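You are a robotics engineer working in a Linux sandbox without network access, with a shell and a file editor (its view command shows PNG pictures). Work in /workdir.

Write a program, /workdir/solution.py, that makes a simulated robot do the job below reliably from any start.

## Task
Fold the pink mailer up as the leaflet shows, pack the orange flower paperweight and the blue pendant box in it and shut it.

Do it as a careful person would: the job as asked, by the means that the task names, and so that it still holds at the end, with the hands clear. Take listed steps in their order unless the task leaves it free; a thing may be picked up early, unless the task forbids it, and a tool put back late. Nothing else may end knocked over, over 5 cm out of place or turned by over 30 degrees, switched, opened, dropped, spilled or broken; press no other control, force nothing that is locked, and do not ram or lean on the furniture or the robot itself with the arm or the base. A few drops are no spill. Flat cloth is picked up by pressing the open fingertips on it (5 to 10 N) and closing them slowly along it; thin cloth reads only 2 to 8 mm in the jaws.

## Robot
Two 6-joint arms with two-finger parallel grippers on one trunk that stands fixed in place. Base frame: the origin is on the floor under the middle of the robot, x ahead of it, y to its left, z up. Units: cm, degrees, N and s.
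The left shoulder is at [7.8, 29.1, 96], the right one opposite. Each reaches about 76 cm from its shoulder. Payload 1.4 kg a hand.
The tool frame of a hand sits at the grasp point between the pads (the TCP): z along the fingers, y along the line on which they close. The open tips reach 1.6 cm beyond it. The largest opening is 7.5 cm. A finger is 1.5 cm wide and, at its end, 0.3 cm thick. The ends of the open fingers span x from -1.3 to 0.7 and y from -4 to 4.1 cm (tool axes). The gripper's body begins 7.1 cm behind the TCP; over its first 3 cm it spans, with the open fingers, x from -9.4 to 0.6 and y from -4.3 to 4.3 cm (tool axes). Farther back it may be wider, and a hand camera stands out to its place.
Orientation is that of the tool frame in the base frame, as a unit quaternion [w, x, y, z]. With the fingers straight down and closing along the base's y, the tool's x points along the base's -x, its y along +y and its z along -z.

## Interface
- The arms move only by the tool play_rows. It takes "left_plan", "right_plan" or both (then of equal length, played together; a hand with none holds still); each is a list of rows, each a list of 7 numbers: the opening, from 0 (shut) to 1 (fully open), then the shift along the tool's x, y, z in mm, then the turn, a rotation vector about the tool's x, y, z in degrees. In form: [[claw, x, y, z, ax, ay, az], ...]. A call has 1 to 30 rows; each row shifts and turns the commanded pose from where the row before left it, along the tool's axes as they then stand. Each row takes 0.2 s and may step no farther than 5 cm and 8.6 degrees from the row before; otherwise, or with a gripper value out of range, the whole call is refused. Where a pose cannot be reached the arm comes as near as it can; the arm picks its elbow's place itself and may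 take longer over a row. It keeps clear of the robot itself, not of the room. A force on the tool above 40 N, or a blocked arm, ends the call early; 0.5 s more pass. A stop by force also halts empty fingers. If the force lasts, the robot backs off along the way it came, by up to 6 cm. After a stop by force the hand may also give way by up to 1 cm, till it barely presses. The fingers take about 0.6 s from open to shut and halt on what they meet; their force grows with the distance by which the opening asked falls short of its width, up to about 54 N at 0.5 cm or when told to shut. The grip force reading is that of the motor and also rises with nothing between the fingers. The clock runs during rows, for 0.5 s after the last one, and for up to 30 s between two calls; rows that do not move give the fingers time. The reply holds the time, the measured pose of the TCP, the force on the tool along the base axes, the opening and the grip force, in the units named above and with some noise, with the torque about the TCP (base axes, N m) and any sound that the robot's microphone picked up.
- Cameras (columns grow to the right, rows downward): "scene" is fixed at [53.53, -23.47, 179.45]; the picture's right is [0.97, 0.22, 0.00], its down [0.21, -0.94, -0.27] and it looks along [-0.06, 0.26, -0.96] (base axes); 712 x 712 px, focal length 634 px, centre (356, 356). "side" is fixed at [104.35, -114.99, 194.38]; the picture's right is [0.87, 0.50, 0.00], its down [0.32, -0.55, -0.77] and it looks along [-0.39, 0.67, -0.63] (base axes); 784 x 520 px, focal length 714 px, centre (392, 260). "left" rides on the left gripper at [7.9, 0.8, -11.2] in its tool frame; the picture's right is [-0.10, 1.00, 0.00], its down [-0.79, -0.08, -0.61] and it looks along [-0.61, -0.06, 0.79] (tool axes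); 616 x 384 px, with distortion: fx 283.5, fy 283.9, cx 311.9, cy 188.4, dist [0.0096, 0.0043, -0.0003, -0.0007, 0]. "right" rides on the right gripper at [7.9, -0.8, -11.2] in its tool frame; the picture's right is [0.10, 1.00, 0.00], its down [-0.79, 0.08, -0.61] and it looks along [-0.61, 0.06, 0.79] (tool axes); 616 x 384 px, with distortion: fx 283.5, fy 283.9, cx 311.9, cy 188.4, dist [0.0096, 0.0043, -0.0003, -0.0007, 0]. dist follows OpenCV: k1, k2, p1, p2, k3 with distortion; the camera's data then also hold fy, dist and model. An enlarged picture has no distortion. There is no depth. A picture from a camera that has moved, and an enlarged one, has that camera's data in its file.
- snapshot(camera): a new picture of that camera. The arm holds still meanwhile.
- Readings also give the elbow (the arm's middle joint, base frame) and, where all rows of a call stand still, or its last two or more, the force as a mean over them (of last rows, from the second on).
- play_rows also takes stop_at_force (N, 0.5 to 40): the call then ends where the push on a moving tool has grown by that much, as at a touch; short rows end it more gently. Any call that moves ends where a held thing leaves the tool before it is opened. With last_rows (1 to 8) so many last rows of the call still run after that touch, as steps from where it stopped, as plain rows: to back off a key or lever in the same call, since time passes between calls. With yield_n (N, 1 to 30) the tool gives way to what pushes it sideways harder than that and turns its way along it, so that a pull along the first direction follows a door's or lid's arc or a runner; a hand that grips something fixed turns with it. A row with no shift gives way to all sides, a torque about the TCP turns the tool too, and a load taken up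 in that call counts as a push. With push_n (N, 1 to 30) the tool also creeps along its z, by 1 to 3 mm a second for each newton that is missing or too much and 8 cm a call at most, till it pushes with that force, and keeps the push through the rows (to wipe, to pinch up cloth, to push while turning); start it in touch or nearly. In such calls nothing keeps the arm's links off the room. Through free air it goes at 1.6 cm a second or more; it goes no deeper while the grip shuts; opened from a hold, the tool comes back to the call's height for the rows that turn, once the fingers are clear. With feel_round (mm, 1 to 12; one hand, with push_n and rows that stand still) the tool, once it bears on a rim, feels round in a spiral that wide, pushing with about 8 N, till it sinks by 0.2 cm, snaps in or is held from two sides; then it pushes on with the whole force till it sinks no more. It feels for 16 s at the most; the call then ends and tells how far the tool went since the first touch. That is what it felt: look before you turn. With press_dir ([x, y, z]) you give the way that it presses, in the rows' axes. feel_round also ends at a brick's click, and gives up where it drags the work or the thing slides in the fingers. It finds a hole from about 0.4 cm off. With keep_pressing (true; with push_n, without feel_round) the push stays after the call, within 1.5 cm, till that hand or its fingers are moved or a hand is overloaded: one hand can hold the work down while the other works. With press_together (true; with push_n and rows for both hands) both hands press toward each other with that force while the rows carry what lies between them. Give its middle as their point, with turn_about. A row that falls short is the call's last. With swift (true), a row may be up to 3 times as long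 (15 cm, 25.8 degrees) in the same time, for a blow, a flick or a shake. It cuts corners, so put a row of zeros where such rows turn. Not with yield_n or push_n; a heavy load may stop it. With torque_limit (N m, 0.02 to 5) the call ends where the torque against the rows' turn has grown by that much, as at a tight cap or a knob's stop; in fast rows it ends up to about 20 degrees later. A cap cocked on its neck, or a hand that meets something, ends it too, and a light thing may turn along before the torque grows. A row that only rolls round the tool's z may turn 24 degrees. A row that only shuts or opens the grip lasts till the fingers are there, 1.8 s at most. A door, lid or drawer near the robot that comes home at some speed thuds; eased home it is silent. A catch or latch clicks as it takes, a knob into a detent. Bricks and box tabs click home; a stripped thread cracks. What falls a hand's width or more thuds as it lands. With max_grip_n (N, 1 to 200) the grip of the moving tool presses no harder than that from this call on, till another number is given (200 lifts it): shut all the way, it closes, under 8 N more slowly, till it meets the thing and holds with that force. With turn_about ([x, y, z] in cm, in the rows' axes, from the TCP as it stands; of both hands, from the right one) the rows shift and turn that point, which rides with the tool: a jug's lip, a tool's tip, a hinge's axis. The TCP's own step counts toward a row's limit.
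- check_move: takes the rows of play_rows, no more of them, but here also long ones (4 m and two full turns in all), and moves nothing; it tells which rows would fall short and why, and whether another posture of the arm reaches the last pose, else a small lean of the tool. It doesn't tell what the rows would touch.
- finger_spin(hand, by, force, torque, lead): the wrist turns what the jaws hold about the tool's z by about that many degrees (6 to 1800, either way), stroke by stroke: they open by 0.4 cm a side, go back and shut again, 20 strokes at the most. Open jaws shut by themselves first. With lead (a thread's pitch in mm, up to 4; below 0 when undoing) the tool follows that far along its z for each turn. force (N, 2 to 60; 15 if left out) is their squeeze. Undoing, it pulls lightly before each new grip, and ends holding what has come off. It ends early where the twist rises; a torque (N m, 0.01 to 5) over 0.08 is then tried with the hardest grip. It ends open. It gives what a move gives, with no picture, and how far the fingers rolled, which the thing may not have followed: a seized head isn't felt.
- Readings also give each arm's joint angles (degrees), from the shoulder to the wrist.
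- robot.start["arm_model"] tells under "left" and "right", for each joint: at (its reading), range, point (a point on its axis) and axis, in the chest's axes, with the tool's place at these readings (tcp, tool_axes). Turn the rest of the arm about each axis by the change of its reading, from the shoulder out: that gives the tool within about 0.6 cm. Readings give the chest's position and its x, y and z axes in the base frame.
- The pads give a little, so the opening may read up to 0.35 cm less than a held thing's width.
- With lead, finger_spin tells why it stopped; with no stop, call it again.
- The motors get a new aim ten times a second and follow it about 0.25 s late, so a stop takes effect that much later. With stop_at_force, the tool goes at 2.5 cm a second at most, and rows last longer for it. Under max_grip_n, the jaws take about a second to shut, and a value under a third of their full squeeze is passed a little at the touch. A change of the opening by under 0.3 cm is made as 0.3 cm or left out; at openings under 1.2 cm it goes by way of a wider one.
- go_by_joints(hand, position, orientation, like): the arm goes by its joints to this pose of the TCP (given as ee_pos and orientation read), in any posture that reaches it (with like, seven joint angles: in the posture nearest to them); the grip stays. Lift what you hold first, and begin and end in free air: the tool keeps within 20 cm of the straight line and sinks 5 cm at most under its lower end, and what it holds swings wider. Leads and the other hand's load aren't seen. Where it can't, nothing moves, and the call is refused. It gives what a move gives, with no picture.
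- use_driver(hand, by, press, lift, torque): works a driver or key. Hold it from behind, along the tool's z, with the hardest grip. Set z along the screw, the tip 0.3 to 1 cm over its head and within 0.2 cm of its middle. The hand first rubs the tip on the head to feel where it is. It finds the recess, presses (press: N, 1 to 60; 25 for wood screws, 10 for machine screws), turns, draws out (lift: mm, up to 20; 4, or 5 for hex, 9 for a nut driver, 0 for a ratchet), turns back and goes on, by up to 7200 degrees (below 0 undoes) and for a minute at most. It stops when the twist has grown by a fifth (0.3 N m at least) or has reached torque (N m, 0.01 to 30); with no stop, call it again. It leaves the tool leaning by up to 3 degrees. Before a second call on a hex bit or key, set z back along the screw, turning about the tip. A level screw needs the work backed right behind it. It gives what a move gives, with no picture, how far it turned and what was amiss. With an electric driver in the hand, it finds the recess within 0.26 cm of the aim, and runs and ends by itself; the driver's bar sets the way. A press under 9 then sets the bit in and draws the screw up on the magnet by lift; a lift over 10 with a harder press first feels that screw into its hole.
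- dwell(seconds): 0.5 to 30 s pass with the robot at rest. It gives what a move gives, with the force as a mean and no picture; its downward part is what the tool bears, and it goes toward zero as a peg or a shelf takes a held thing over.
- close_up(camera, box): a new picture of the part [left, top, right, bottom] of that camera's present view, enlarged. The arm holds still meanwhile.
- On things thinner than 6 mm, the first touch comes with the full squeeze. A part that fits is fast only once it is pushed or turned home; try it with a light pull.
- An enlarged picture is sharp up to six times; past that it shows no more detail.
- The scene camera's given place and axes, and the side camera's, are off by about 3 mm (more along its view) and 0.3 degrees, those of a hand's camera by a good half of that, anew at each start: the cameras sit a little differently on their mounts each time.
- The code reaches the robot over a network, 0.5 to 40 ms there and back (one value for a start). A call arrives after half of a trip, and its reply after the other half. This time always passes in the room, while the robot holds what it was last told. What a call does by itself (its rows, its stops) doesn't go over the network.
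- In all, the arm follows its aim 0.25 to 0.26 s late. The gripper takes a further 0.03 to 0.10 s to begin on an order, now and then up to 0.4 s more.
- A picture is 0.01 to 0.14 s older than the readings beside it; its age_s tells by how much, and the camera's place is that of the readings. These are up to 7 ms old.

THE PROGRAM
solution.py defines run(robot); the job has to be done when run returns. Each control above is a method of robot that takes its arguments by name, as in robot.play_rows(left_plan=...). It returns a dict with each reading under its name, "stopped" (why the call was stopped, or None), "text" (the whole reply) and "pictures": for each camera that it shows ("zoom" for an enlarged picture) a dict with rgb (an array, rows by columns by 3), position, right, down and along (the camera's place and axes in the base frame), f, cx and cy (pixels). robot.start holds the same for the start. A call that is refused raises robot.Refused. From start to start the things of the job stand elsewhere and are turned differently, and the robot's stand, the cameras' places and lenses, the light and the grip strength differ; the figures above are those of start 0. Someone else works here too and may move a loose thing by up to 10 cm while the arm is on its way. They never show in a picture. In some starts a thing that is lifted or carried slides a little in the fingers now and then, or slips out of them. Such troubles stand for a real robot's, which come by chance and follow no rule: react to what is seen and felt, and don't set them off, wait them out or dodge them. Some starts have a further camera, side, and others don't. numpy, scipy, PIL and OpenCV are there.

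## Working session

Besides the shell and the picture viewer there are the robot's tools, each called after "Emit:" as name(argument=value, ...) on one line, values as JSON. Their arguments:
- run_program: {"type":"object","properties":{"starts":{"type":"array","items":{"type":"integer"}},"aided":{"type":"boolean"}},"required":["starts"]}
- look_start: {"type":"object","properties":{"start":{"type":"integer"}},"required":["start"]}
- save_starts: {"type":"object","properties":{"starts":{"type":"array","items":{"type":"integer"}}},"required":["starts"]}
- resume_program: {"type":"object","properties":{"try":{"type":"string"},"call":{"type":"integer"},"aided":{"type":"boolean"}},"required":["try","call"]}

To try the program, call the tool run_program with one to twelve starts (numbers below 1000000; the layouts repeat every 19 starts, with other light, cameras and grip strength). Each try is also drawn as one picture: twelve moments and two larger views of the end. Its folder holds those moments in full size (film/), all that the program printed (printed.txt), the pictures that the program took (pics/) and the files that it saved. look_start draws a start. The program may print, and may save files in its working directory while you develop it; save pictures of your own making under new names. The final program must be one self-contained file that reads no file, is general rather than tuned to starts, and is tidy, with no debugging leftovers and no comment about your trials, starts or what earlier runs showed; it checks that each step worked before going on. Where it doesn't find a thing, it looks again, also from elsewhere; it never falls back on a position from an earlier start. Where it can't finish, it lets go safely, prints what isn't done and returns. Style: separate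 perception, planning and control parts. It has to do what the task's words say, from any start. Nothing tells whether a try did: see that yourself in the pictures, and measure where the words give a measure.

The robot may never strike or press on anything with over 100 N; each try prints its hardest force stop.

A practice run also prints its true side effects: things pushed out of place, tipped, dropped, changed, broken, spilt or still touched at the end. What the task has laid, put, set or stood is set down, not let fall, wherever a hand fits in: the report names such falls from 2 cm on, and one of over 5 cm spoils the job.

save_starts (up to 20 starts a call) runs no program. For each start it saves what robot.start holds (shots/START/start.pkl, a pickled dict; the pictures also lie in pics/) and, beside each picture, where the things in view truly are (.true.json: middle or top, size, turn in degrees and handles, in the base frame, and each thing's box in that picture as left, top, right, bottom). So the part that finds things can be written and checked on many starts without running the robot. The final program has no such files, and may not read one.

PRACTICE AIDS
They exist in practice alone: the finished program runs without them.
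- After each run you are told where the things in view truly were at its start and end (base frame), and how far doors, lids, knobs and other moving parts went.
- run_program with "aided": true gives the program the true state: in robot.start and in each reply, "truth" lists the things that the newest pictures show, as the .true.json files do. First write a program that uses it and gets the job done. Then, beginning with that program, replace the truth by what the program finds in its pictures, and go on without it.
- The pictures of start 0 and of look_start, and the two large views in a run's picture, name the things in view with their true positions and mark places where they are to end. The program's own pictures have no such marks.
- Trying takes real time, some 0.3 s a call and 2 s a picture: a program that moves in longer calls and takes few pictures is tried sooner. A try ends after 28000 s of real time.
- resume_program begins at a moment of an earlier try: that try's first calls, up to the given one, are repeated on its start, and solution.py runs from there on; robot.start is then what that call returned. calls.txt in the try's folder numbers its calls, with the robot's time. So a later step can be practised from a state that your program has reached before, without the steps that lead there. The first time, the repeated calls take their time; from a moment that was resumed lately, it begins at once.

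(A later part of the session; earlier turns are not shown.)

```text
truly, parts that move: pink mailer front wall turns from 90 (shut) to 0 (open) degrees: 0 at the start, 0 to 156.7 on the way, 89.3 at the end; pink mailer left front ear turns from 90 (shut) to 0 (open) degrees: -0 at the start, -65.1 to 148.7 on the way, 89.4 at the end; pink mailer left outer wall turns from 90 (shut) to 0 (open) degrees: -0 at the start, -0.1 to 90.6 on the way, 89.5 at the end; pink mailer left wall top turns from 90 (shut) to 0 (open) degrees: -0 at the start, -0.4 to 93.9 on the way, 84.8 at the end; pink mailer right front ear turns from 90 (shut) to 0 (open) degrees: -0 at the start, -65.1 to 153.5 on the way, 89.4 at the end; pink mailer back wall turns from 90 (shut) to 0 (open) degrees: -0 at the start, -0.1 to 91.5 on the way, 91.1 at the end; pink mailer left inner wall turns from 90 (shut) to 0 (open) degrees: -0 at the start, -0 to 106.2 on the way, 94.4 at the end; pink mailer right outer wall turns from 90 (shut) to 0 (open) degrees: -0 at the start, -0.4 to 90.6 on the way, 89.5 at the end
2.2  13.3 -81. ] FW=91 BW=90 L=-1 RFE=89 RBE=89 ROW=90 RWT=86 RIW=94 RLW=62 LFE=89 LBE=89 LOW=90 LWT=85 LIW=94 LLW=92 | err [0.23 0.09 0.38] RWT=11 LWT=-5 LIW=6
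MARK 915  stage 7 t 0 real 3259
STEP fold in the right lid wing call 915
  plan right 17
   in_place [ 0.    0.   -0.04] 0.95 164
LOOK [ 42.41  13.32 -80.5 ] FW=92 BW=91 RFE=88 RBE=91 ROW=90 RWT=96 RIW=92 RLW=92 LFE=88 LBE=88 LOW=90 LWT=80 LIW=100 LLW=93 agree 0.94 cpu 3.4
TRUE [ 42.2  13.2 -81. ] FW=91 BW=90 RFE=89 RBE=89 ROW=90 RWT=86 RIW=94 RLW=91 LFE=89 LBE=89 LOW=90 LWT=85 LIW=94 LLW=92 | err [0.21 0.12 0.5 ] RWT=11 LWT=-5 LIW=6
MARK 939  stage 7 t 0 real 3350
STAGE tuck the lid in
STEP bend the tuck flap call 939
  plan right 14
   in_place [ 0.01  0.   -0.06] 0.93 160
LOOK [ 42.55  13.25 -79.75] FW=91 BW=91 TF=54 RFE=88 RBE=91 ROW=90 RWT=96 RIW=92 RLW=92 LFE=88 LBE=88 LOW=90 LWT=80 LIW=100 LLW=92 agree 0.90 cpu 8.5
TRUE [ 42.4  13.1 -80. ] FW=91 BW=90 TF=54 RFE=89 RBE=89 ROW=90 RWT=86 RIW=94 RLW=91 LFE=89 LBE=89 LOW=90 LWT=85 LIW=94 LLW=92 | err [0.15 0.15 0.25] RWT=11 LWT=-5 LIW=6
MARK 964  stage 8 t 0 real 3453
STEP fold in the tuck flap call 964
  plan left 1
   in_place [-0.01  0.    0.  ] 0.88 141
LOOK [ 42.18  13.22 -79.84] FW=91 BW=91 TF=81 RFE=88 RBE=91 ROW=91 RWT=97 RIW=92 RLW=92 LFE=88 LBE=88 LOW=90 LWT=80 LIW=100 LLW=92 agree 0.92 cpu 5.8
TRUE [ 42.   13.1 -80. ] FW=91 BW=90 TF=79 RFE=89 RBE=89 ROW=90 RWT=86 RIW=94 RLW=91 LFE=89 LBE=89 LOW=90 LWT=85 LIW=94 LLW=92 | err [0.18 0.12 0.16] RWT=11 LWT=-5 LIW=6
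MARK 984  stage 8 t 0 real 3503
STEP tip the lid call 984
  plan left 7
   in_place [-0.   -0.    0.05] 0.91 117
LOOK [ 41.75  12.72 -80.49] FW=91 BW=91 L=30 TF=81 RFE=100 RBE=91 ROW=91 RWT=97 RIW=92 RLW=91 LFE=88 LBE=88 LOW=90 LWT=80 LIW=100 LLW=93 agree 0.95 cpu 13.6
TRUE [ 41.5  12.6 -81. ] FW=91 BW=91 L=30 TF=79 RFE=89 RBE=89 ROW=90 RWT=86 RIW=94 RLW=91 LFE=89 LBE=89 LOW=90 LWT=85 LIW=94 LLW=92 | err [0.25 0.12 0.51] RFE=11 RWT=11 LWT=-5 LIW=6
MARK 1006  stage 8 t 0 real 3573
STEP shut the lid call 1006
  plan left 0
   in_place [-0.02 -0.01  0.22] 0.93 82
LOOK [ 42.57  13.2  -80.77] FW=90 BW=91 L=91 TF=84 RFE=88 RBE=91 ROW=90 RWT=97 RIW=92 RLW=71 LFE=88 LBE=88 LOW=90 LWT=80 LIW=100 LLW=67 agree 0.94 cpu 14.1
TRUE [ 42.4  13.  -81. ] FW=89 BW=91 L=91 TF=88 RFE=89 RBE=89 ROW=90 RWT=86 RIW=94 RLW=91 LFE=89 LBE=89 LOW=90 LWT=85 LIW=94 LLW=92 | err [0.17 0.2  0.23] TF=-5 RWT=11 RLW=-20 LWT=-5 LIW=6 LLW=-25
MARK 1031  stage 8 t 0 real 3682

start 153: the program ran to its end; ended at 1643 s after 848 calls; force stops 0; side effects: none; picture: runs/110_start153/film.png
truly, at the start (base frame, cm): pink mailer middle [38.4, 5.9, 74.1], turned -64.0 degrees; orange flower paperweight middle [62.3, -12.0, 76.2], turned -70.0 degrees; pink mailer inside top [38.8, 6.1, 74.3], turned -64.0 degrees; blue pendant box middle [72.1, -8.4, 76.1], turned -65.0 degrees; pink mailer left outer wall middle [33.4, 16.3, 74.1], turned to -0.0 degrees (shut 90.0, open 0.0); pink mailer left wall top middle [32.1, 18.9, 74.1], turned to -0.0 degrees (shut 90.0, open 0.0); pink mailer left back ear middle [40.6, 18.9, 74.1], turned to 0.0 degrees (shut 90.0, open 0.0); pink mailer left inner wall middle [30.8, 21.6, 74.1], turned to -0.0 degrees (shut 90.0, open 0.0); pink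 mailer left front ear middle [26.8, 12.2, 74.1], turned to -0.0 degrees (shut 90.0, open 0.0); pink mailer back wall middle [45.5, 9.3, 74.1], turned to -0.0 degrees (shut 90.0, open 0.0); pink mailer left lid wing middle [48.2, 21.4, 74.1], turned to 0.0 degrees (shut 90.0, open 0.0); pink mailer front wall middle [31.4, 2.5, 74.1], turned to 0.0 degrees (shut 90.0, open 0.0); pink mailer lid middle [52.3, 12.7, 74.1], turned to -0.0 degrees (shut 90.0, open 0.0); pink mailer right back ear middle [50.0, -0.4, 74.1], turned to 0.0 degrees (shut 90.0, open 0.0); pink mailer right outer wall middle [43.5, -4.4, 74.1], turned to -0.0 degrees (shut 90.0, open 0.0); pink mailer tuck flap middle [58.9, 15.9, 74.1], turned to -0.0 degrees (shut 90.0, open 0.0)
truly, at the end (base frame, cm): pink mailer middle [44.1, 4.8, 74.1], turned -79.0 degrees; orange flower paperweight middle [45.6, 1.2, 75.4], turned -46.0 degrees; pink mailer inside top [44.5, 4.8, 74.3], turned -79.0 degrees; blue pendant box middle [43.5, 7.7, 75.3], turned -78.0 degrees; pink mailer left wall top middle [42.4, 13.1, 79.5], turned to 86.0 degrees (shut 90.0, open 0.0); pink mailer left front ear middle [39.5, 12.5, 76.7], turned to 89.4 degrees (shut 90.0, open 0.0); pink mailer left outer wall middle [42.4, 13.4, 76.8], turned to 89.5 degrees (shut 90.0, open 0.0); pink mailer left inner wall middle [42.5, 12.7, 76.9], turned to 93.2 degrees (shut 90.0, open 0.0); pink mailer left lid wing middle [42.7, 12.2, 77.4], turned to 92.7 degrees (shut 90.0, open 0.0); pink mailer left back ear middle [45.2, 13.7, 76.6], turned to 89.4 degrees (shut 90.0, open 0.0); pink mailer lid middle [44.2, 4.8, 79.3], turned to 91.0 degrees (shut 90.0, open 0.0); mailer leaflet middle [63.1, 40.2, 87.3], turned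 -39.0 degrees; pink mailer front wall middle [39.0, 3.7, 76.8], turned to 89.3 degrees (shut 90.0, open 0.0); pink mailer tuck flap middle [39.3, 3.8, 76.8], turned to 88.6 degrees (shut 90.0, open 0.0); pink mailer right wall top middle [45.8, -3.6, 79.5], turned to 80.3 degrees (shut 90.0, open 0.0); pink mailer right front ear middle [42.9, -4.2, 76.7], turned to 89.4 degrees (shut 90.0, open 0.0)
truly, parts that move: pink mailer left outer wall turns from 90 (shut) to 0 (open) degrees: -0 at the start, -0.1 to 90.7 on the way, 89.5 at the end; pink mailer left wall top turns from 90 (shut) to 0 (open) degrees: -0 at the start, -0 to 98 on the way, 86 at the end; pink mailer left back ear turns from 90 (shut) to 0 (open) degrees: 0 at the start, 0 to 149.9 on the way, 89.4 at the end; pink mailer left inner wall turns from 90 (shut) to 0 (open) degrees: -0 at the start, -0.1 to 108.3 on the way, 93.2 at the end; pink mailer left front ear turns from 90 (shut) to 0 (open) degrees: -0 at the start, -72.2 to 160.1 on the way, 89.4 at the end; pink mailer back wall turns from 90 (shut) to 0 (open) degrees: -0 at the start, -0 to 91.5 on the way, 91.2 at the end; pink mailer left lid wing turns from 90 (shut) to 0 (open) degrees: 0 at the start, 0 to 155.3 on the way, 92.7 at the end; pink mailer front wall turns from 90 (shut) to 0 (open) degrees: 0 at the start, 0 to 159 on the way, 89.3 at the end
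RIW=100 RLW=92 LFE=88 LBE=91 LOW=89 LWT=80 LIW=100 LLW=92 agree 0.91 cpu 3.3
TRUE [ 44.1   5.2 -81. ] FW=91 BW=90 TF=-1 RFE=90 RBE=89 ROW=90 RWT=80 RIW=99 RLW=91 LFE=89 LBE=89 LOW=90 LWT=86 LIW=93 LLW=93 | err [-0.54  0.16  0.36] RFE=6 LWT=-6 LIW=7
MARK 749  stage 7 t 0 real 2524
STAGE tuck the lid in
STEP bend the tuck flap call 749
  plan right 9
   in_place [-0.01  0.11 -0.11] 0.87 97
LOOK [ 43.47   5.58 -79.97] FW=92 BW=90 TF=57 RFE=96 RBE=90 ROW=91 RWT=80 RIW=100 RLW=93 LFE=88 LBE=91 LOW=89 LWT=80 LIW=100 LLW=92 agree 0.83 cpu 5.4
TRUE [ 44.    5.4 -80. ] FW=91 BW=90 TF=56 RFE=90 RBE=89 ROW=90 RWT=80 RIW=99 RLW=91 LFE=89 LBE=89 LOW=90 LWT=86 LIW=93 LLW=93 | err [-0.53  0.18  0.03] RFE=6 LWT=-6 LIW=7
MARK 773  stage 8 t 0 real 2646
STEP fold in the tuck flap call 773
  plan left 4
   in_place [-0.01  0.06 -0.21] 0.80 105
LOOK [ 43.73   5.5  -79.71] FW=92 BW=91 TF=84 RFE=96 RBE=90 ROW=91 RWT=80 RIW=100 RLW=92 LFE=87 LBE=91 LOW=89 LWT=80 LIW=100 LLW=92 agree 0.90 cpu 5.4
TRUE [ 44.3   5.3 -80. ] FW=91 BW=90 L=1 TF=82 RFE=90 RBE=89 ROW=90 RWT=80 RIW=99 RLW=91 LFE=89 LBE=89 LOW=90 LWT=86 LIW=93 LLW=93 | err [-0.57  0.2   0.29] RFE=6 LWT=-6 LIW=7
MARK 793  stage 8 t 0 real 2703
STEP tip the lid call 793
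  plan left 9
   in_place [-0.01  0.06 -0.04] 0.87 50
TEXT 806 ['stopped in row 1 (left hand): the held thing left the tool; the commanded pose is now the measured one']
TEXT 807 ['stopped in row 1 (left hand): the held thing left the tool; the commanded pose is now the measured one']
TEXT 812 ['stopped in row 27 (left hand): the held thing left the tool; the commanded pose is now the measured one']
LOOK [ 43.01   4.82 -79.69] FW=92 BW=91 L=31 TF=83 RFE=96 RBE=90 ROW=91 RWT=80 RIW=100 RLW=92 LFE=87 LBE=91 LOW=90 LWT=80 LIW=100 LLW=94 agree 0.94 cpu 13.7
TRUE [ 43.5   4.6 -80. ] FW=91 BW=91 L=31 TF=82 RFE=90 RBE=90 ROW=90 RWT=80 RIW=99 RLW=91 LFE=89 LBE=89 LOW=90 LWT=86 LIW=93 LLW=93 | err [-0.49  0.22  0.31] RFE=6 LWT=-6 LIW=7
MARK 821  stage 8 t 0 real 2795
STEP shut the lid call 821
  plan left 0
   in_place [-0.01  0.01 -0.09] 0.90 61
LOOK [ 43.58   4.97 -78.35] FW=90 BW=91 L=91 TF=83 RFE=96 RBE=90 ROW=90 RWT=80 RIW=100 RLW=73 LFE=87 LBE=91 LOW=90 LWT=80 LIW=100 LLW=58 agree 0.94 cpu 6.9
TRUE [ 44.1   4.8 -79. ] FW=89 BW=91 L=91 TF=89 RFE=89 RBE=90 ROW=90 RWT=80 RIW=99 RLW=91 LFE=89 LBE=89 LOW=90 LWT=86 LIW=93 LLW=93 | err [-0.52  0.17  0.65] TF=-5 RFE=7 RLW=-18 LWT=-6 LIW=7 LLW=-35
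MARK 848  stage 8 t 0 real 2912

start 154: the program ran to its end; ended at 1764 s after 911 calls; force stops 0; side effects: none; picture: runs/110_start154/film.png
truly, at the start (base frame, cm): pink mailer middle [32.1, 16.1, 74.1], turned -15.0 degrees; orange flower paperweight middle [55.0, -10.1, 76.2], turned -26.0 degrees; pink mailer inside top [32.2, 16.5, 74.3], turned -15.0 degrees; blue pendant box middle [59.6, -0.7, 76.1], turned -21.0 degrees; pink mailer left outer wall middle [21.0, 19.0, 74.1], turned to -0.0 degrees (shut 90.0, open 0.0); pink mailer left back ear middle [23.7, 26.3, 74.1], turned to 0.0 degrees (shut 90.0, open 0.0); pink mailer back wall middle [34.1, 23.7, 74.1], turned to -0.0 degrees (shut 90.0, open 0.0); pink mailer left wall top middle [18.1, 19.8, 74.1], turned to -0.0 degrees (shut 90.0, open 0.0); pink mailer left front ear middle [19.8, 11.4, 74.1], turned to -0.0 degrees (shut 90.0, open 0.0); pink mailer front wall middle [30.1, 8.6, 74.1], turned to 0.0 degrees (shut 90.0, open 0.0); pink mailer left inner wall middle [15.3, 20.6, 74.1], turned to -0.0 degrees (shut 90.0, open 0.0); pink mailer left lid wing middle [26.8, 33.6, 74.1], turned to 0.0 degrees (shut 90.0, open 0.0); pink mailer lid middle [36.1, 31.0, 74.1], turned to -0.0 degrees (shut 90.0, open 0.0); pink mailer right outer wall middle [43.2, 13.2, 74.1], turned to -0.0 degrees (shut 90.0, open 0.0); pink mailer right back ear middle [44.4, 20.8, 74.1], turned to 0.0 degrees (shut 90.0, open 0.0); pink mailer right front ear middle [40.5, 6.0, 74.1], turned to -0.0 degrees (shut 90.0, open 0.0)
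truly, at the end (base frame, cm): pink mailer middle [52.9, 2.5, 74.1], turned -117.0 degrees; orange flower paperweight middle [51.6, -1.3, 75.4], turned -38.0 degrees; pink mailer inside top [53.3, 2.3, 74.3], turned -117.0 degrees; blue pendant box middle [53.9, 5.8, 75.3], turned 65.0 degrees; mailer leaflet middle [64.2, 37.7, 87.3], turned -50.0 degrees; pink mailer right wall top middle [49.0, -5.1, 79.5], turned to 79.5 degrees (shut 90.0, open 0.0); pink mailer left front ear middle [54.1, 11.4, 76.7], turned to 89.4 degrees (shut 90.0, open 0.0); pink mailer right outer wall middle [48.9, -5.4, 76.8], turned to 89.6 degrees (shut 90.0, open 0.0); pink mailer right front ear middle [46.4, -3.8, 76.7], turned to 89.4 degrees (shut 90.0, open 0.0); pink mailer right inner wall middle [49.2, -4.8, 77.0], turned to 99.6 degrees (shut 90.0, open 0.0); pink mailer left wall top middle [56.8, 10.1, 79.5], turned to 81.0 degrees (shut 90.0, open 0.0); pink mailer right lid wing middle [49.5, -4.4, 77.3], turned to 90.0 degrees (shut 90.0, open 0.0); pink mailer front wall middle [48.3, 4.8, 76.8], turned to 89.3 degrees (shut 90.0, open 0.0); pink mailer right back ear middle [51.6, -6.4, 76.6], turned to 89.5 degrees (shut 90.0, open 0.0); pink mailer tuck flap middle [48.5, 4.7, 76.7], turned to 88.0 degrees (shut 90.0, open 0.0); pink mailer left lid wing middle [56.4, 9.3, 77.3], turned to 92.1 degrees (shut 90.0, open 0.0)
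truly, parts that move: pink mailer left outer wall turns from 90 (shut) to 0 (open) degrees: -0 at the start, -0.1 to 90.6 on the way, 89.5 at the end; pink mailer left back ear turns from 90 (shut) to 0 (open) degrees: 0 at the start, -1.5 to 152.4 on the way, 89.5 at the end; pink mailer back wall turns from 90 (shut) to 0 (open) degrees: -0 at the start, -0.1 to 91.5 on the way, 91.2 at the end; pink mailer left wall top turns from 90 (shut) to 0 (open) degrees: -0 at the start, -0.2 to 93.7 on the way, 81 at the end; pink mailer left front ear turns from 90 (shut) to 0 (open) degrees: -0 at the start, -75.9 to 151.9 on the way, 89.4 at the end; pink mailer front wall turns from 90 (shut) to 0 (open) degrees: 0 at the start, 0 to 160.1 on the way, 89.3 at the end; pink mailer left inner wall turns from 90 (shut) to 0 (open) degrees: -0 at the start, -0 to 103.6 on the way, 98.1 at the end; pink mailer left lid wing turns from 90 (shut) to 0 (open) degrees: 0 at the start, 0 to 154.7 on the way, 92.1 at the end
9 RIW=100 RLW=90 LFE=89 LBE=89 LOW=90 LWT=81 LIW=98 LLW=92 | err [-0.14  0.01  0.24] 
MARK 773  stage 8 t 0 real 2589
STEP tip the lid call 773
  plan left 13
   in_place [0.01 0.02 0.04] 0.89 202
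TEXT 790 ['stopped in row 3 (left hand): the held thing left the tool; the commanded pose is now the measured one']
LOOK [ 44.19   2.91 -92.41] FW=92 BW=91 L=36 TF=54 RFE=92 RBE=90 ROW=91 RWT=80 RIW=100 RLW=91 LFE=92 LBE=92 LOW=90 LWT=80 LIW=100 LLW=93 agree 0.94 cpu 20.9
TRUE [ 44.4   2.9 -92. ] FW=91 BW=91 L=36 TF=52 RFE=90 RBE=89 ROW=90 RWT=79 RIW=100 RLW=90 LFE=89 LBE=90 LOW=90 LWT=81 LIW=98 LLW=92 | err [-0.21  0.01 -0.41] 
MARK 800  stage 8 t 0 real 2700
STEP tip the lid again call 800
  plan left 5
   in_place [ 0.01  0.   -0.02] 0.93 127
LOOK [  49.05    3.02 -111.57] FW=93 BW=90 L=49 TF=67 RFE=92 RBE=90 ROW=90 RWT=80 RIW=100 RLW=91 LFE=92 LBE=92 LOW=90 LWT=80 LIW=100 LLW=93 agree 0.92 cpu 6.7
TRUE [  49.2    3.  -112. ] FW=91 BW=90 L=49 TF=66 RFE=90 RBE=90 ROW=90 RWT=79 RIW=100 RLW=90 LFE=90 LBE=90 LOW=90 LWT=81 LIW=98 LLW=92 | err [-0.15  0.02  0.43] 
MARK 825  stage 8 t 0 real 2792
STEP shut the lid call 825
  plan left 2
   in_place [ 0.01  0.02 -0.04] 0.91 106
LOOK [  48.73    3.25 -109.57] FW=94 BW=91 L=54 TF=52 RFE=92 RBE=90 ROW=89 RWT=80 RIW=100 RLW=98 LFE=92 LBE=92 LOW=90 LWT=80 LIW=100 LLW=93 agree 0.93 cpu 6.9
TRUE [  48.9    3.3 -110. ] FW=91 BW=91 L=57 TF=52 RFE=90 RBE=90 ROW=90 RWT=79 RIW=100 RLW=90 LFE=90 LBE=90 LOW=90 LWT=81 LIW=98 LLW=92 | err [-0.17 -0.05  0.43] FW=3 L=-3 RLW=8
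MARK 853  stage 8 t 0 real 2908
STEP tip the lid again call 853
  plan left 7
   in_place [-0.    0.01 -0.2 ] 0.93 139
LOOK [  52.35    2.41 -115.69] FW=91 BW=91 L=70 TF=100 RFE=92 RBE=90 ROW=90 RWT=80 RIW=100 RLW=98 LFE=92 LBE=92 LOW=90 LWT=80 LIW=100 LLW=93 agree 0.88 cpu 6.5
TRUE [  52.5    2.5 -116. ] FW=90 BW=90 L=69 TF=103 RFE=90 RBE=90 ROW=90 RWT=80 RIW=100 RLW=90 LFE=89 LBE=90 LOW=90 LWT=81 LIW=98 LLW=92 | err [-0.15 -0.09  0.31] RLW=8
MARK 881  stage 8 t 0 real 2981
STEP shut the lid call 881
  plan right 5
   in_place [ 0.03 -0.01  0.14] 0.89 82
LOOK [  52.71    2.47 -117.1 ] FW=90 BW=92 L=90 TF=82 RFE=92 RBE=90 ROW=91 RWT=80 RIW=100 RLW=73 LFE=92 LBE=92 LOW=90 LWT=80 LIW=100 LLW=70 agree 0.85 cpu 6.5
TRUE [  52.9    2.5 -117. ] FW=89 BW=91 L=92 TF=88 RFE=89 RBE=90 ROW=90 RWT=80 RIW=100 RLW=90 LFE=89 LBE=90 LOW=90 LWT=81 LIW=98 LLW=92 | err [-0.19 -0.03 -0.1 ] TF=-6 RLW=-17 LLW=-22
MARK 911  stage 8 t 0 real 3079

start 157: the program ran to its end; ended at 1414 s after 763 calls; force stops 0; side effects: none; picture: runs/110_start157/film.png
truly, at the start (base frame, cm): pink mailer middle [34.5, 20.2, 74.2], turned -128.0 degrees; orange flower paperweight middle [35.7, -9.7, 76.2], turned -130.0 degrees; pink mailer inside top [34.8, 20.0, 74.3], turned -128.0 degrees; blue pendant box middle [43.7, -16.4, 76.1], turned -125.0 degrees; pink mailer front wall middle [28.3, 24.9, 74.2], turned to -0.0 degrees (shut 90.0, open 0.0); pink mailer left front ear middle [34.9, 33.4, 74.2], turned to -0.0 degrees (shut 90.0, open 0.0); pink mailer left outer wall middle [41.5, 29.3, 74.2], turned to 0.0 degrees (shut 90.0, open 0.0); pink mailer right front ear middle [21.9, 16.4, 74.2], turned to -0.0 degrees (shut 90.0, open 0.0); pink mailer back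 wall middle [40.7, 15.4, 74.2], turned to 0.0 degrees (shut 90.0, open 0.0); pink mailer right outer wall middle [27.5, 11.1, 74.2], turned to -0.0 degrees (shut 90.0, open 0.0); pink mailer left wall top middle [43.3, 31.7, 74.2], turned to 0.0 degrees (shut 90.0, open 0.0); pink mailer left back ear middle [47.1, 24.0, 74.1], turned to 0.0 degrees (shut 90.0, open 0.0); pink mailer right wall top middle [25.7, 8.7, 74.2], turned to -0.0 degrees (shut 90.0, open 0.0); pink mailer left inner wall middle [45.1, 34.0, 74.2], turned to 0.0 degrees (shut 90.0, open 0.0); pink mailer right back ear middle [34.0, 7.0, 74.2], turned to -0.0 degrees (shut 90.0, open 0.0); flower press leaflet middle [61.4, -63.0, 89.3], turned -90.0 degrees
truly, at the end (base frame, cm): pink mailer middle [38.4, 11.7, 74.1], turned -81.0 degrees; orange flower paperweight middle [39.5, 8.4, 75.4], turned -52.0 degrees; blue pendant box middle [38.0, 15.1, 75.3], turned -81.0 degrees; pink mailer left wall top middle [37.0, 20.1, 79.5], turned to 81.0 degrees (shut 90.0, open 0.0); pink mailer left front ear middle [34.1, 19.6, 76.7], turned to 89.4 degrees (shut 90.0, open 0.0); pink mailer left outer wall middle [37.0, 20.4, 76.8], turned to 89.5 degrees (shut 90.0, open 0.0); pink mailer left lid wing middle [37.2, 19.3, 77.3], turned to 88.8 degrees (shut 90.0, open 0.0); pink mailer left inner wall middle [37.1, 19.7, 77.0], turned to 98.2 degrees (shut 90.0, open 0.0); pink mailer left back ear middle [39.9, 20.5, 76.6], turned to 89.5 degrees (shut 90.0, open 0.0); pink mailer lid middle [38.4, 11.7, 79.2], turned to 91.4 degrees (shut 90.0, open 0.0); pink mailer front wall middle [33.2, 10.8, 76.8], turned to 89.3 degrees (shut 90.0, open 0.0); pink mailer tuck flap middle [33.5,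 10.9, 76.7], turned to 88.1 degrees (shut 90.0, open 0.0); pink mailer back wall middle [43.4, 12.5, 76.8], turned to 91.1 degrees (shut 90.0, open 0.0); purple gift board middle [40.3, -13.5, 74.5], turned -130.0 degrees; pink mailer right wall top middle [39.7, 3.2, 79.5], turned to 81.6 degrees (shut 90.0, open 0.0); pink mailer right lid wing middle [39.6, 4.1, 77.3], turned to 91.3 degrees (shut 90.0, open 0.0)
truly, parts that move: pink mailer front wall turns from 90 (shut) to 0 (open) degrees: -0 at the start, -0 to 159 on the way, 89.3 at the end; pink mailer left front ear turns from 90 (shut) to 0 (open) degrees: -0 at the start, -72.4 to 159.4 on the way, 89.4 at the end; pink mailer left outer wall turns from 90 (shut) to 0 (open) degrees: 0 at the start, -0.3 to 90.6 on the way, 89.5 at the end; pink mailer right front ear turns from 90 (shut) to 0 (open) degrees: -0 at the start, -72.4 to 165.7 on the way, 89.4 at the end; pink mailer back wall turns from 90 (shut) to 0 (open) degrees: 0 at the start, 0 to 91.5 on the way, 91.1 at the end; pink mailer right outer wall turns from 90 (shut) to 0 (open) degrees: -0 at the start, -0.1 to 91 on the way, 89.5 at the end; pink mailer left wall top turns from 90 (shut) to 0 (open) degrees: 0 at the start, -0.1 to 93.8 on the way, 81 at the end; pink mailer left back ear turns from 90 (shut) to 0 (open) degrees: 0 at the start, 0 to 151.9 on the way, 89.5 at the end
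82 RIW=98 RLW=63 LFE=89 LBE=89 LOW=90 LWT=81 LIW=98 LLW=88 | err [ 0.43  0.1  -0.13] RFE=10 LFE=7
MARK 638  stage 7 t 0 real 2077
STEP fold in the right lid wing call 638
  plan right 13
   in_place [-0.    0.02 -0.01] 0.86 112
LOOK [ 38.39  11.91 -81.15] FW=90 BW=93 L=-3 RFE=99 RBE=90 ROW=90 RWT=80 RIW=100 RLW=92 LFE=88 LBE=91 LOW=90 LWT=80 LIW=100 LLW=89 agree 0.91 cpu 3.2
TRUE [ 38.   11.8 -81. ] FW=90 BW=90 RFE=89 RBE=89 ROW=90 RWT=82 RIW=98 RLW=91 LFE=89 LBE=89 LOW=90 LWT=81 LIW=98 LLW=88 | err [ 0.39  0.11 -0.15] RFE=10
MARK 663  stage 7 t 0 real 2191
STAGE tuck the lid in
STEP bend the tuck flap call 663
  plan right 11
   in_place [ 0.01  0.02 -0.01] 0.88 132
LOOK [ 38.57  11.95 -81.2 ] FW=90 BW=91 L=-1 TF=58 RFE=99 RBE=90 ROW=90 RWT=80 RIW=100 RLW=92 LFE=88 LBE=91 LOW=90 LWT=80 LIW=100 LLW=89 agree 0.93 cpu 5.9
TRUE [ 38.2  11.9 -81. ] FW=90 BW=90 TF=57 RFE=89 RBE=89 ROW=90 RWT=82 RIW=98 RLW=91 LFE=89 LBE=89 LOW=90 LWT=81 LIW=98 LLW=88 | err [ 0.37  0.05 -0.2 ] RFE=10
MARK 686  stage 8 t 0 real 2325
STEP fold in the tuck flap call 686
  plan left 1
   in_place [-0.    0.01  0.05] 0.93 288
LOOK [ 38.75  11.74 -80.81] FW=90 BW=92 L=-2 TF=84 RFE=99 RBE=90 ROW=90 RWT=80 RIW=100 RLW=92 LFE=88 LBE=91 LOW=91 LWT=80 LIW=100 LLW=89 agree 0.91 cpu 2.5
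TRUE [ 38.4  11.7 -81. ] FW=90 BW=90 TF=82 RFE=89 RBE=89 ROW=90 RWT=82 RIW=98 RLW=91 LFE=89 LBE=89 LOW=90 LWT=81 LIW=98 LLW=88 | err [0.35 0.04 0.19] RFE=10
MARK 710  stage 8 t 0 real 2388
STEP tip the lid call 710
  plan left 9
   in_place [0.   0.01 0.04] 0.91 251
TEXT 728 ['stopped in row 3 (left hand): the held thing left the tool; the commanded pose is now the measured one']
LOOK [ 38.21  11.6  -80.56] FW=90 BW=92 L=31 TF=86 RFE=99 RBE=90 ROW=90 RWT=80 RIW=100 RLW=92 LFE=88 LBE=91 LOW=90 LWT=80 LIW=100 LLW=89 agree 0.93 cpu 6.0
TRUE [ 37.8  11.5 -81. ] FW=90 BW=91 L=32 TF=84 RFE=89 RBE=89 ROW=90 RWT=82 RIW=98 RLW=91 LFE=89 LBE=89 LOW=90 LWT=81 LIW=98 LLW=88 | err [0.41 0.1  0.44] RFE=10
MARK 737  stage 8 t 0 real 2461
STEP shut the lid call 737
  plan left 0
   in_place [-0.02  0.02  0.03] 0.90 139
LOOK [ 38.76  11.72 -80.85] FW=89 BW=92 L=89 TF=112 RFE=99 RBE=90 ROW=90 RWT=80 RIW=100 RLW=74 LFE=88 LBE=91 LOW=90 LWT=80 LIW=100 LLW=65 agree 0.93 cpu 6.2
TRUE [ 38.4  11.7 -81. ] FW=89 BW=91 L=91 TF=88 RFE=89 RBE=89 ROW=90 RWT=82 RIW=98 RLW=91 LFE=89 LBE=90 LOW=90 LWT=81 LIW=98 LLW=89 | err [0.36 0.02 0.15] TF=24 RFE=10 RLW=-17 LLW=-24
MARK 763  stage 8 t 0 real 2555

start 162: the program ran to its end; ended at 2214 s after 1098 calls; force stops 0; side effects: none; picture: runs/110_start162/film.png
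truly, at the start (base frame, cm): pink mailer middle [26.6, -7.8, 74.1], turned -60.0 degrees; orange flower paperweight middle [35.4, -51.9, 76.2], turned 17.0 degrees; pink mailer inside top [26.9, -7.6, 74.3], turned -60.0 degrees; blue pendant box middle [32.4, -41.9, 76.1], turned 22.0 degrees; purple gift board middle [33.7, -46.2, 74.5], turned 17.0 degrees; pink mailer back wall middle [33.3, -3.8, 74.1], turned to -0.0 degrees (shut 90.0, open 0.0); pink mailer left back ear middle [27.7, 5.3, 74.1], turned to 0.0 degrees (shut 90.0, open 0.0); pink mailer left outer wall middle [20.8, 2.1, 74.1], turned to -0.0 degrees (shut 90.0, open 0.0); pink mailer left wall top middle [19.2, 4.7, 74.1], turned to -0.0 degrees (shut 90.0, open 0.0); pink mailer lid middle [39.9, 0.0, 74.1], turned to -0.0 degrees (shut 90.0, open 0.0); pink mailer left lid wing middle [35.1, 8.4, 74.1], turned to 0.0 degrees (shut 90.0, open 0.0); pink mailer front wall middle [19.9, -11.7, 74.1], turned to 0.0 degrees (shut 90.0, open 0.0); pink mailer left front ear middle [14.5, -2.4, 74.1], turned to -0.0 degrees (shut 90.0, open 0.0); pink mailer left inner wall middle [17.8, 7.2, 74.1], turned to -0.0 degrees (shut 90.0, open 0.0); pink mailer right back ear middle [38.6, -13.1, 74.1], turned to 0.0 degrees (shut 90.0, open 0.0); pink mailer right outer wall middle [32.4, -17.7, 74.1], turned to -0.0 degrees (shut 90.0, open 0.0)
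truly, at the end (base frame, cm): pink mailer middle [40.6, 2.8, 74.1], turned -98.0 degrees; orange flower paperweight middle [40.9, -1.4, 75.4], turned 98.0 degrees; pink mailer inside top [41.0, 2.7, 74.3], turned -98.0 degrees; blue pendant box middle [42.2, 5.8, 75.3], turned 83.0 degrees; purple gift board middle [33.7, -46.2, 74.5], turned 17.0 degrees; pink mailer left wall top middle [41.7, 11.2, 79.5], turned to 89.2 degrees (shut 90.0, open 0.0); pink mailer left front ear middle [38.8, 11.6, 76.7], turned to 89.4 degrees (shut 90.0, open 0.0); pink mailer left outer wall middle [41.8, 11.6, 76.8], turned to 89.5 degrees (shut 90.0, open 0.0); pink mailer left lid wing middle [41.7, 10.5, 77.4], turned to 88.8 degrees (shut 90.0, open 0.0); pink mailer left inner wall middle [41.7, 10.9, 76.9], turned to 90.0 degrees (shut 90.0, open 0.0); pink mailer left back ear middle [44.6, 10.8, 76.6], turned to 89.4 degrees (shut 90.0, open 0.0); pink mailer right wall top middle [39.4, -5.7, 79.5], turned to 81.0 degrees (shut 90.0, open 0.0); pink mailer right outer wall middle [39.4, -6.0, 76.8], turned to 89.5 degrees (shut 90.0, open 0.0); pink mailer right front ear middle [36.5, -5.2, 76.7], turned to 89.4 degrees (shut 90.0, open 0.0); pink mailer right inner wall middle [39.5, -5.3, 77.0], turned to 98.1 degrees (shut 90.0, open 0.0); pink mailer lid middle [40.6, 2.8, 79.3], turned to 90.8 degrees (shut 90.0, open 0.0)
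truly, parts that move: pink mailer back wall turns from 90 (shut) to 0 (open) degrees: -0 at the start, -0.1 to 91.6 on the way, 91.3 at the end; pink mailer left back ear turns from 90 (shut) to 0 (open) degrees: 0 at the start, 0 to 131.7 on the way, 89.4 at the end; pink mailer left outer wall turns from 90 (shut) to 0 (open) degrees: -0 at the start, -0.1 to 90.6 on the way, 89.5 at the end; pink mailer left wall top turns from 90 (shut) to 0 (open) degrees: -0 at the start, -4.6 to 98.9 on the way, 89.2 at the end; pink mailer lid turns from 90 (shut) to 0 (open) degrees: -0 at the start, -3.5 to 91.4 on the way, 90.8 at the end; pink mailer left lid wing turns from 90 (shut) to 0 (open) degrees: 0 at the start, 0 to 163.5 on the way, 88.8 at the end; pink mailer front wall turns from 90 (shut) to 0 (open) degrees: 0 at the start, 0 to 154.3 on the way, 89.3 at the end; pink mailer left front ear turns from 90 (shut) to 0 (open) degrees: -0 at the start, -57.4 to 159.1 on the way, 89.4 at the end
 3566
STAGE tuck the lid in
STEP bend the tuck flap call 975
  plan left 7
   in_place [-0.   -0.04  0.02] 0.90 186
LOOK [ 38.83   2.01 -96.69] FW=91 BW=90 TF=52 RFE=116 RBE=89 ROW=89 RWT=80 RIW=100 RLW=91 LFE=96 LBE=87 LOW=91 LWT=80 LIW=100 LLW=83 agree 0.88 cpu 5.1
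TRUE [ 39.3   1.8 -97. ] FW=90 BW=90 L=1 TF=52 RFE=89 RBE=89 ROW=90 RWT=81 RIW=98 RLW=92 LFE=89 LBE=89 LOW=90 LWT=89 LIW=90 LLW=81 | err [-0.47  0.21  0.31] RFE=27 LFE=7 LWT=-9 LIW=10
MARK 999  stage 8 t 0 real 3725
STEP fold in the tuck flap call 999
  plan right 2
   in_place [ 0.02 -0.04 -0.01] 0.87 167
LOOK [ 39.36   2.92 -97.16] FW=91 BW=90 TF=66 RFE=116 RBE=89 ROW=89 RWT=80 RIW=100 RLW=91 LFE=96 LBE=87 LOW=91 LWT=80 LIW=100 LLW=83 agree 0.88 cpu 5.1
TRUE [ 39.8   2.7 -97. ] FW=90 BW=90 TF=65 RFE=89 RBE=89 ROW=90 RWT=81 RIW=98 RLW=92 LFE=89 LBE=89 LOW=90 LWT=89 LIW=90 LLW=81 | err [-0.44  0.22 -0.16] RFE=27 LFE=7 LWT=-9 LIW=10
MARK 1022  stage 8 t 0 real 3800
STEP fold in the tuck flap call 1022
  plan right 3
   in_place [ 0.01 -0.04 -0.02] 0.87 175
TEXT 1039 ['stopped in row 2 (right hand): the held thing left the tool; the commanded pose is now the measured one']
LOOK [ 39.78   3.19 -97.  ] FW=91 BW=91 TF=81 RFE=116 RBE=89 ROW=89 RWT=80 RIW=100 RLW=92 LFE=96 LBE=87 LOW=91 LWT=80 LIW=100 LLW=83 agree 0.89 cpu 5.2
TRUE [ 40.2   3.  -97. ] FW=90 BW=91 L=1 TF=79 RFE=89 RBE=90 ROW=90 RWT=81 RIW=98 RLW=92 LFE=89 LBE=89 LOW=90 LWT=89 LIW=90 LLW=81 | err [-0.42  0.19 -0.  ] RFE=27 LFE=7 LWT=-9 LIW=10
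MARK 1049  stage 8 t 0 real 3868
STEP tip the lid call 1049
  plan left 10
   in_place [ 0.01 -0.04  0.03] 0.91 175
LOOK [ 39.12   2.96 -97.72] FW=92 BW=91 L=30 TF=82 RFE=116 RBE=89 ROW=89 RWT=80 RIW=100 RLW=99 LFE=96 LBE=87 LOW=91 LWT=80 LIW=100 LLW=90 agree 0.88 cpu 6.4
TRUE [ 39.5   2.7 -98. ] FW=90 BW=91 L=30 TF=82 RFE=89 RBE=89 ROW=90 RWT=81 RIW=98 RLW=92 LFE=89 LBE=89 LOW=90 LWT=89 LIW=90 LLW=88 | err [-0.38  0.26  0.28] RFE=27 RLW=8 LFE=7 LWT=-9 LIW=10
MARK 1072  stage 8 t 0 real 3958
STEP shut the lid call 1072
  plan left 0
   in_place [0.   0.   0.08] 0.87 181
LOOK [ 40.15   2.99 -97.54] FW=90 BW=92 L=91 TF=83 RFE=116 RBE=89 ROW=90 RWT=80 RIW=100 RLW=84 LFE=96 LBE=87 LOW=91 LWT=80 LIW=100 LLW=92 agree 0.88 cpu 6.5
TRUE [ 40.6   2.8 -98. ] FW=89 BW=91 L=91 TF=89 RFE=89 RBE=89 ROW=90 RWT=81 RIW=98 RLW=92 LFE=89 LBE=89 LOW=90 LWT=89 LIW=90 LLW=89 | err [-0.45  0.19  0.46] TF=-6 RFE=27 RLW=-8 LFE=7 LWT=-9 LIW=10 LLW=3
MARK 1098  stage 8 t 0 real 4061

start 164: the program ran to its end; ended at 1919 s after 955 calls; force stops 0; side effects: none; picture: runs/110_start164/film.png
truly, at the start (base frame, cm): pink mailer middle [32.3, 10.8, 74.1], turned -57.0 degrees; orange flower paperweight middle [54.6, -11.0, 76.2], turned -41.0 degrees; pink mailer inside top [32.6, 11.1, 74.3], turned -57.0 degrees; blue pendant box middle [61.6, -3.1, 76.1], turned -36.0 degrees; pink mailer left outer wall middle [25.9, 20.4, 74.1], turned to -0.0 degrees (shut 90.0, open 0.0); pink mailer back wall middle [38.8, 15.1, 74.1], turned to -0.0 degrees (shut 90.0, open 0.0); pink mailer front wall middle [25.8, 6.6, 74.1], turned to 0.0 degrees (shut 90.0, open 0.0); pink mailer left back ear middle [32.7, 24.0, 74.1], turned to 0.0 degrees (shut 90.0, open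 0.0); pink mailer left wall top middle [24.3, 22.9, 74.1], turned to -0.0 degrees (shut 90.0, open 0.0); pink mailer left front ear middle [19.9, 15.6, 74.1], turned to -0.0 degrees (shut 90.0, open 0.0); pink mailer left inner wall middle [22.7, 25.3, 74.1], turned to -0.0 degrees (shut 90.0, open 0.0); pink mailer lid middle [45.1, 19.3, 74.1], turned to -0.0 degrees (shut 90.0, open 0.0); pink mailer right outer wall middle [38.6, 1.2, 74.1], turned to -0.0 degrees (shut 90.0, open 0.0); pink mailer left lid wing middle [39.9, 27.4, 74.1], turned to 0.0 degrees (shut 90.0, open 0.0); pink mailer right back ear middle [44.6, 6.1, 74.1], turned to 0.0 degrees (shut 90.0, open 0.0); pink mailer right front ear middle [31.8, -2.3, 74.1], turned to -0.0 degrees (shut 90.0, open 0.0)
truly, at the end (base frame, cm): pink mailer middle [42.6, 11.1, 74.1], turned -80.0 degrees; orange flower paperweight middle [45.9, 7.9, 75.4], turned 5.0 degrees; pink mailer inside top [43.0, 11.2, 74.3], turned -80.0 degrees; blue pendant box middle [42.8, 14.5, 75.3], turned -82.0 degrees; pink mailer left wall top middle [41.2, 19.5, 79.5], turned to 79.8 degrees (shut 90.0, open 0.0); pink mailer left front ear middle [38.3, 19.0, 76.7], turned to 89.5 degrees (shut 90.0, open 0.0); pink mailer left outer wall middle [41.1, 19.8, 76.8], turned to 89.6 degrees (shut 90.0, open 0.0); pink mailer left lid wing middle [41.4, 18.6, 77.4], turned to 91.8 degrees (shut 90.0, open 0.0); pink mailer left inner wall middle [41.2, 19.1, 77.0], turned to 99.3 degrees (shut 90.0, open 0.0); mailer leaflet middle [52.2, 44.5, 87.3], turned -52.0 degrees; pink mailer left back ear middle [44.0, 20.0, 76.6], turned to 89.5 degrees (shut 90.0, open 0.0); pink mailer lid middle [42.7, 11.1, 79.3], turned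 to 90.9 degrees (shut 90.0, open 0.0); pink mailer front wall middle [37.5, 10.2, 76.8], turned to 89.3 degrees (shut 90.0, open 0.0); pink mailer tuck flap middle [37.8, 10.3, 76.8], turned to 88.7 degrees (shut 90.0, open 0.0); pink mailer back wall middle [47.7, 12.0, 76.8], turned to 91.2 degrees (shut 90.0, open 0.0); pink mailer right wall top middle [44.1, 2.7, 79.5], turned to 81.5 degrees (shut 90.0, open 0.0)
truly, parts that move: pink mailer left outer wall turns from 90 (shut) to 0 (open) degrees: -0 at the start, -0.1 to 90.5 on the way, 89.6 at the end; pink mailer back wall turns from 90 (shut) to 0 (open) degrees: -0 at the start, -0 to 91.5 on the way, 91.2 at the end; pink mailer front wall turns from 90 (shut) to 0 (open) degrees: 0 at the start, 0 to 156.1 on the way, 89.3 at the end; pink mailer left back ear turns from 90 (shut) to 0 (open) degrees: 0 at the start, 0 to 152.3 on the way, 89.5 at the end; pink mailer left wall top turns from 90 (shut) to 0 (open) degrees: -0 at the start, -0.2 to 92.2 on the way, 79.8 at the end; pink mailer left front ear turns from 90 (shut) to 0 (open) degrees: -0 at the start, -63.1 to 162.3 on the way, 89.5 at the end; pink mailer left inner wall turns from 90 (shut) to 0 (open) degrees: -0 at the start, -0 to 110.7 on the way, 99.3 at the end; pink mailer lid turns from 90 (shut) to 0 (open) degrees: -0 at the start, -8.6 to 91.5 on the way, 90.9 at the end
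IW=98 RLW=93 LFE=90 LBE=89 LOW=90 LWT=80 LIW=99 LLW=92 | err [-0.15  0.05 -0.65] RFE=7
MARK 838  stage 7 t 0 real 2986
STAGE tuck the lid in
STEP bend the tuck flap call 838
  plan right 14
   in_place [-0.01  0.02 -0.13] 0.92 148
LOOK [ 43.9   12.15 -80.41] FW=92 BW=90 TF=57 RFE=92 RBE=88 ROW=91 RWT=80 RIW=100 RLW=94 LFE=88 LBE=91 LOW=90 LWT=80 LIW=100 LLW=92 agree 0.96 cpu 5.6
TRUE [ 44.1  12.1 -80. ] FW=91 BW=89 TF=56 RFE=89 RBE=89 ROW=90 RWT=81 RIW=98 RLW=93 LFE=90 LBE=89 LOW=90 LWT=80 LIW=99 LLW=92 | err [-0.2   0.05 -0.41] 
MARK 861  stage 8 t 0 real 3106
STEP fold in the tuck flap call 861
  plan left 3
   in_place [ 0.01  0.01 -0.01] 0.95 228
TEXT 877 ['stopped in row 2 (left hand): the held thing left the tool; the commanded pose is now the measured one']
LOOK [ 44.16  11.83 -80.48] FW=92 BW=91 TF=85 RFE=96 RBE=88 ROW=91 RWT=80 RIW=100 RLW=94 LFE=88 LBE=91 LOW=90 LWT=80 LIW=100 LLW=92 agree 0.96 cpu 5.4
TRUE [ 44.3  11.7 -80. ] FW=91 BW=90 TF=83 RFE=89 RBE=89 ROW=90 RWT=81 RIW=98 RLW=93 LFE=90 LBE=90 LOW=90 LWT=80 LIW=99 LLW=92 | err [-0.14  0.13 -0.48] RFE=7
MARK 886  stage 8 t 0 real 3167
STEP tip the lid call 886
  plan left 9
   in_place [-0.    0.01 -0.02] 0.95 169
LOOK [ 43.34  11.27 -81.47] FW=92 BW=91 L=29 TF=85 RFE=96 RBE=88 ROW=91 RWT=80 RIW=100 RLW=94 LFE=88 LBE=91 LOW=90 LWT=80 LIW=100 LLW=94 agree 0.96 cpu 13.4
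TRUE [ 43.5  11.2 -81. ] FW=91 BW=91 L=29 TF=83 RFE=89 RBE=89 ROW=90 RWT=81 RIW=98 RLW=92 LFE=90 LBE=90 LOW=90 LWT=80 LIW=99 LLW=92 | err [-0.16  0.07 -0.47] RFE=7
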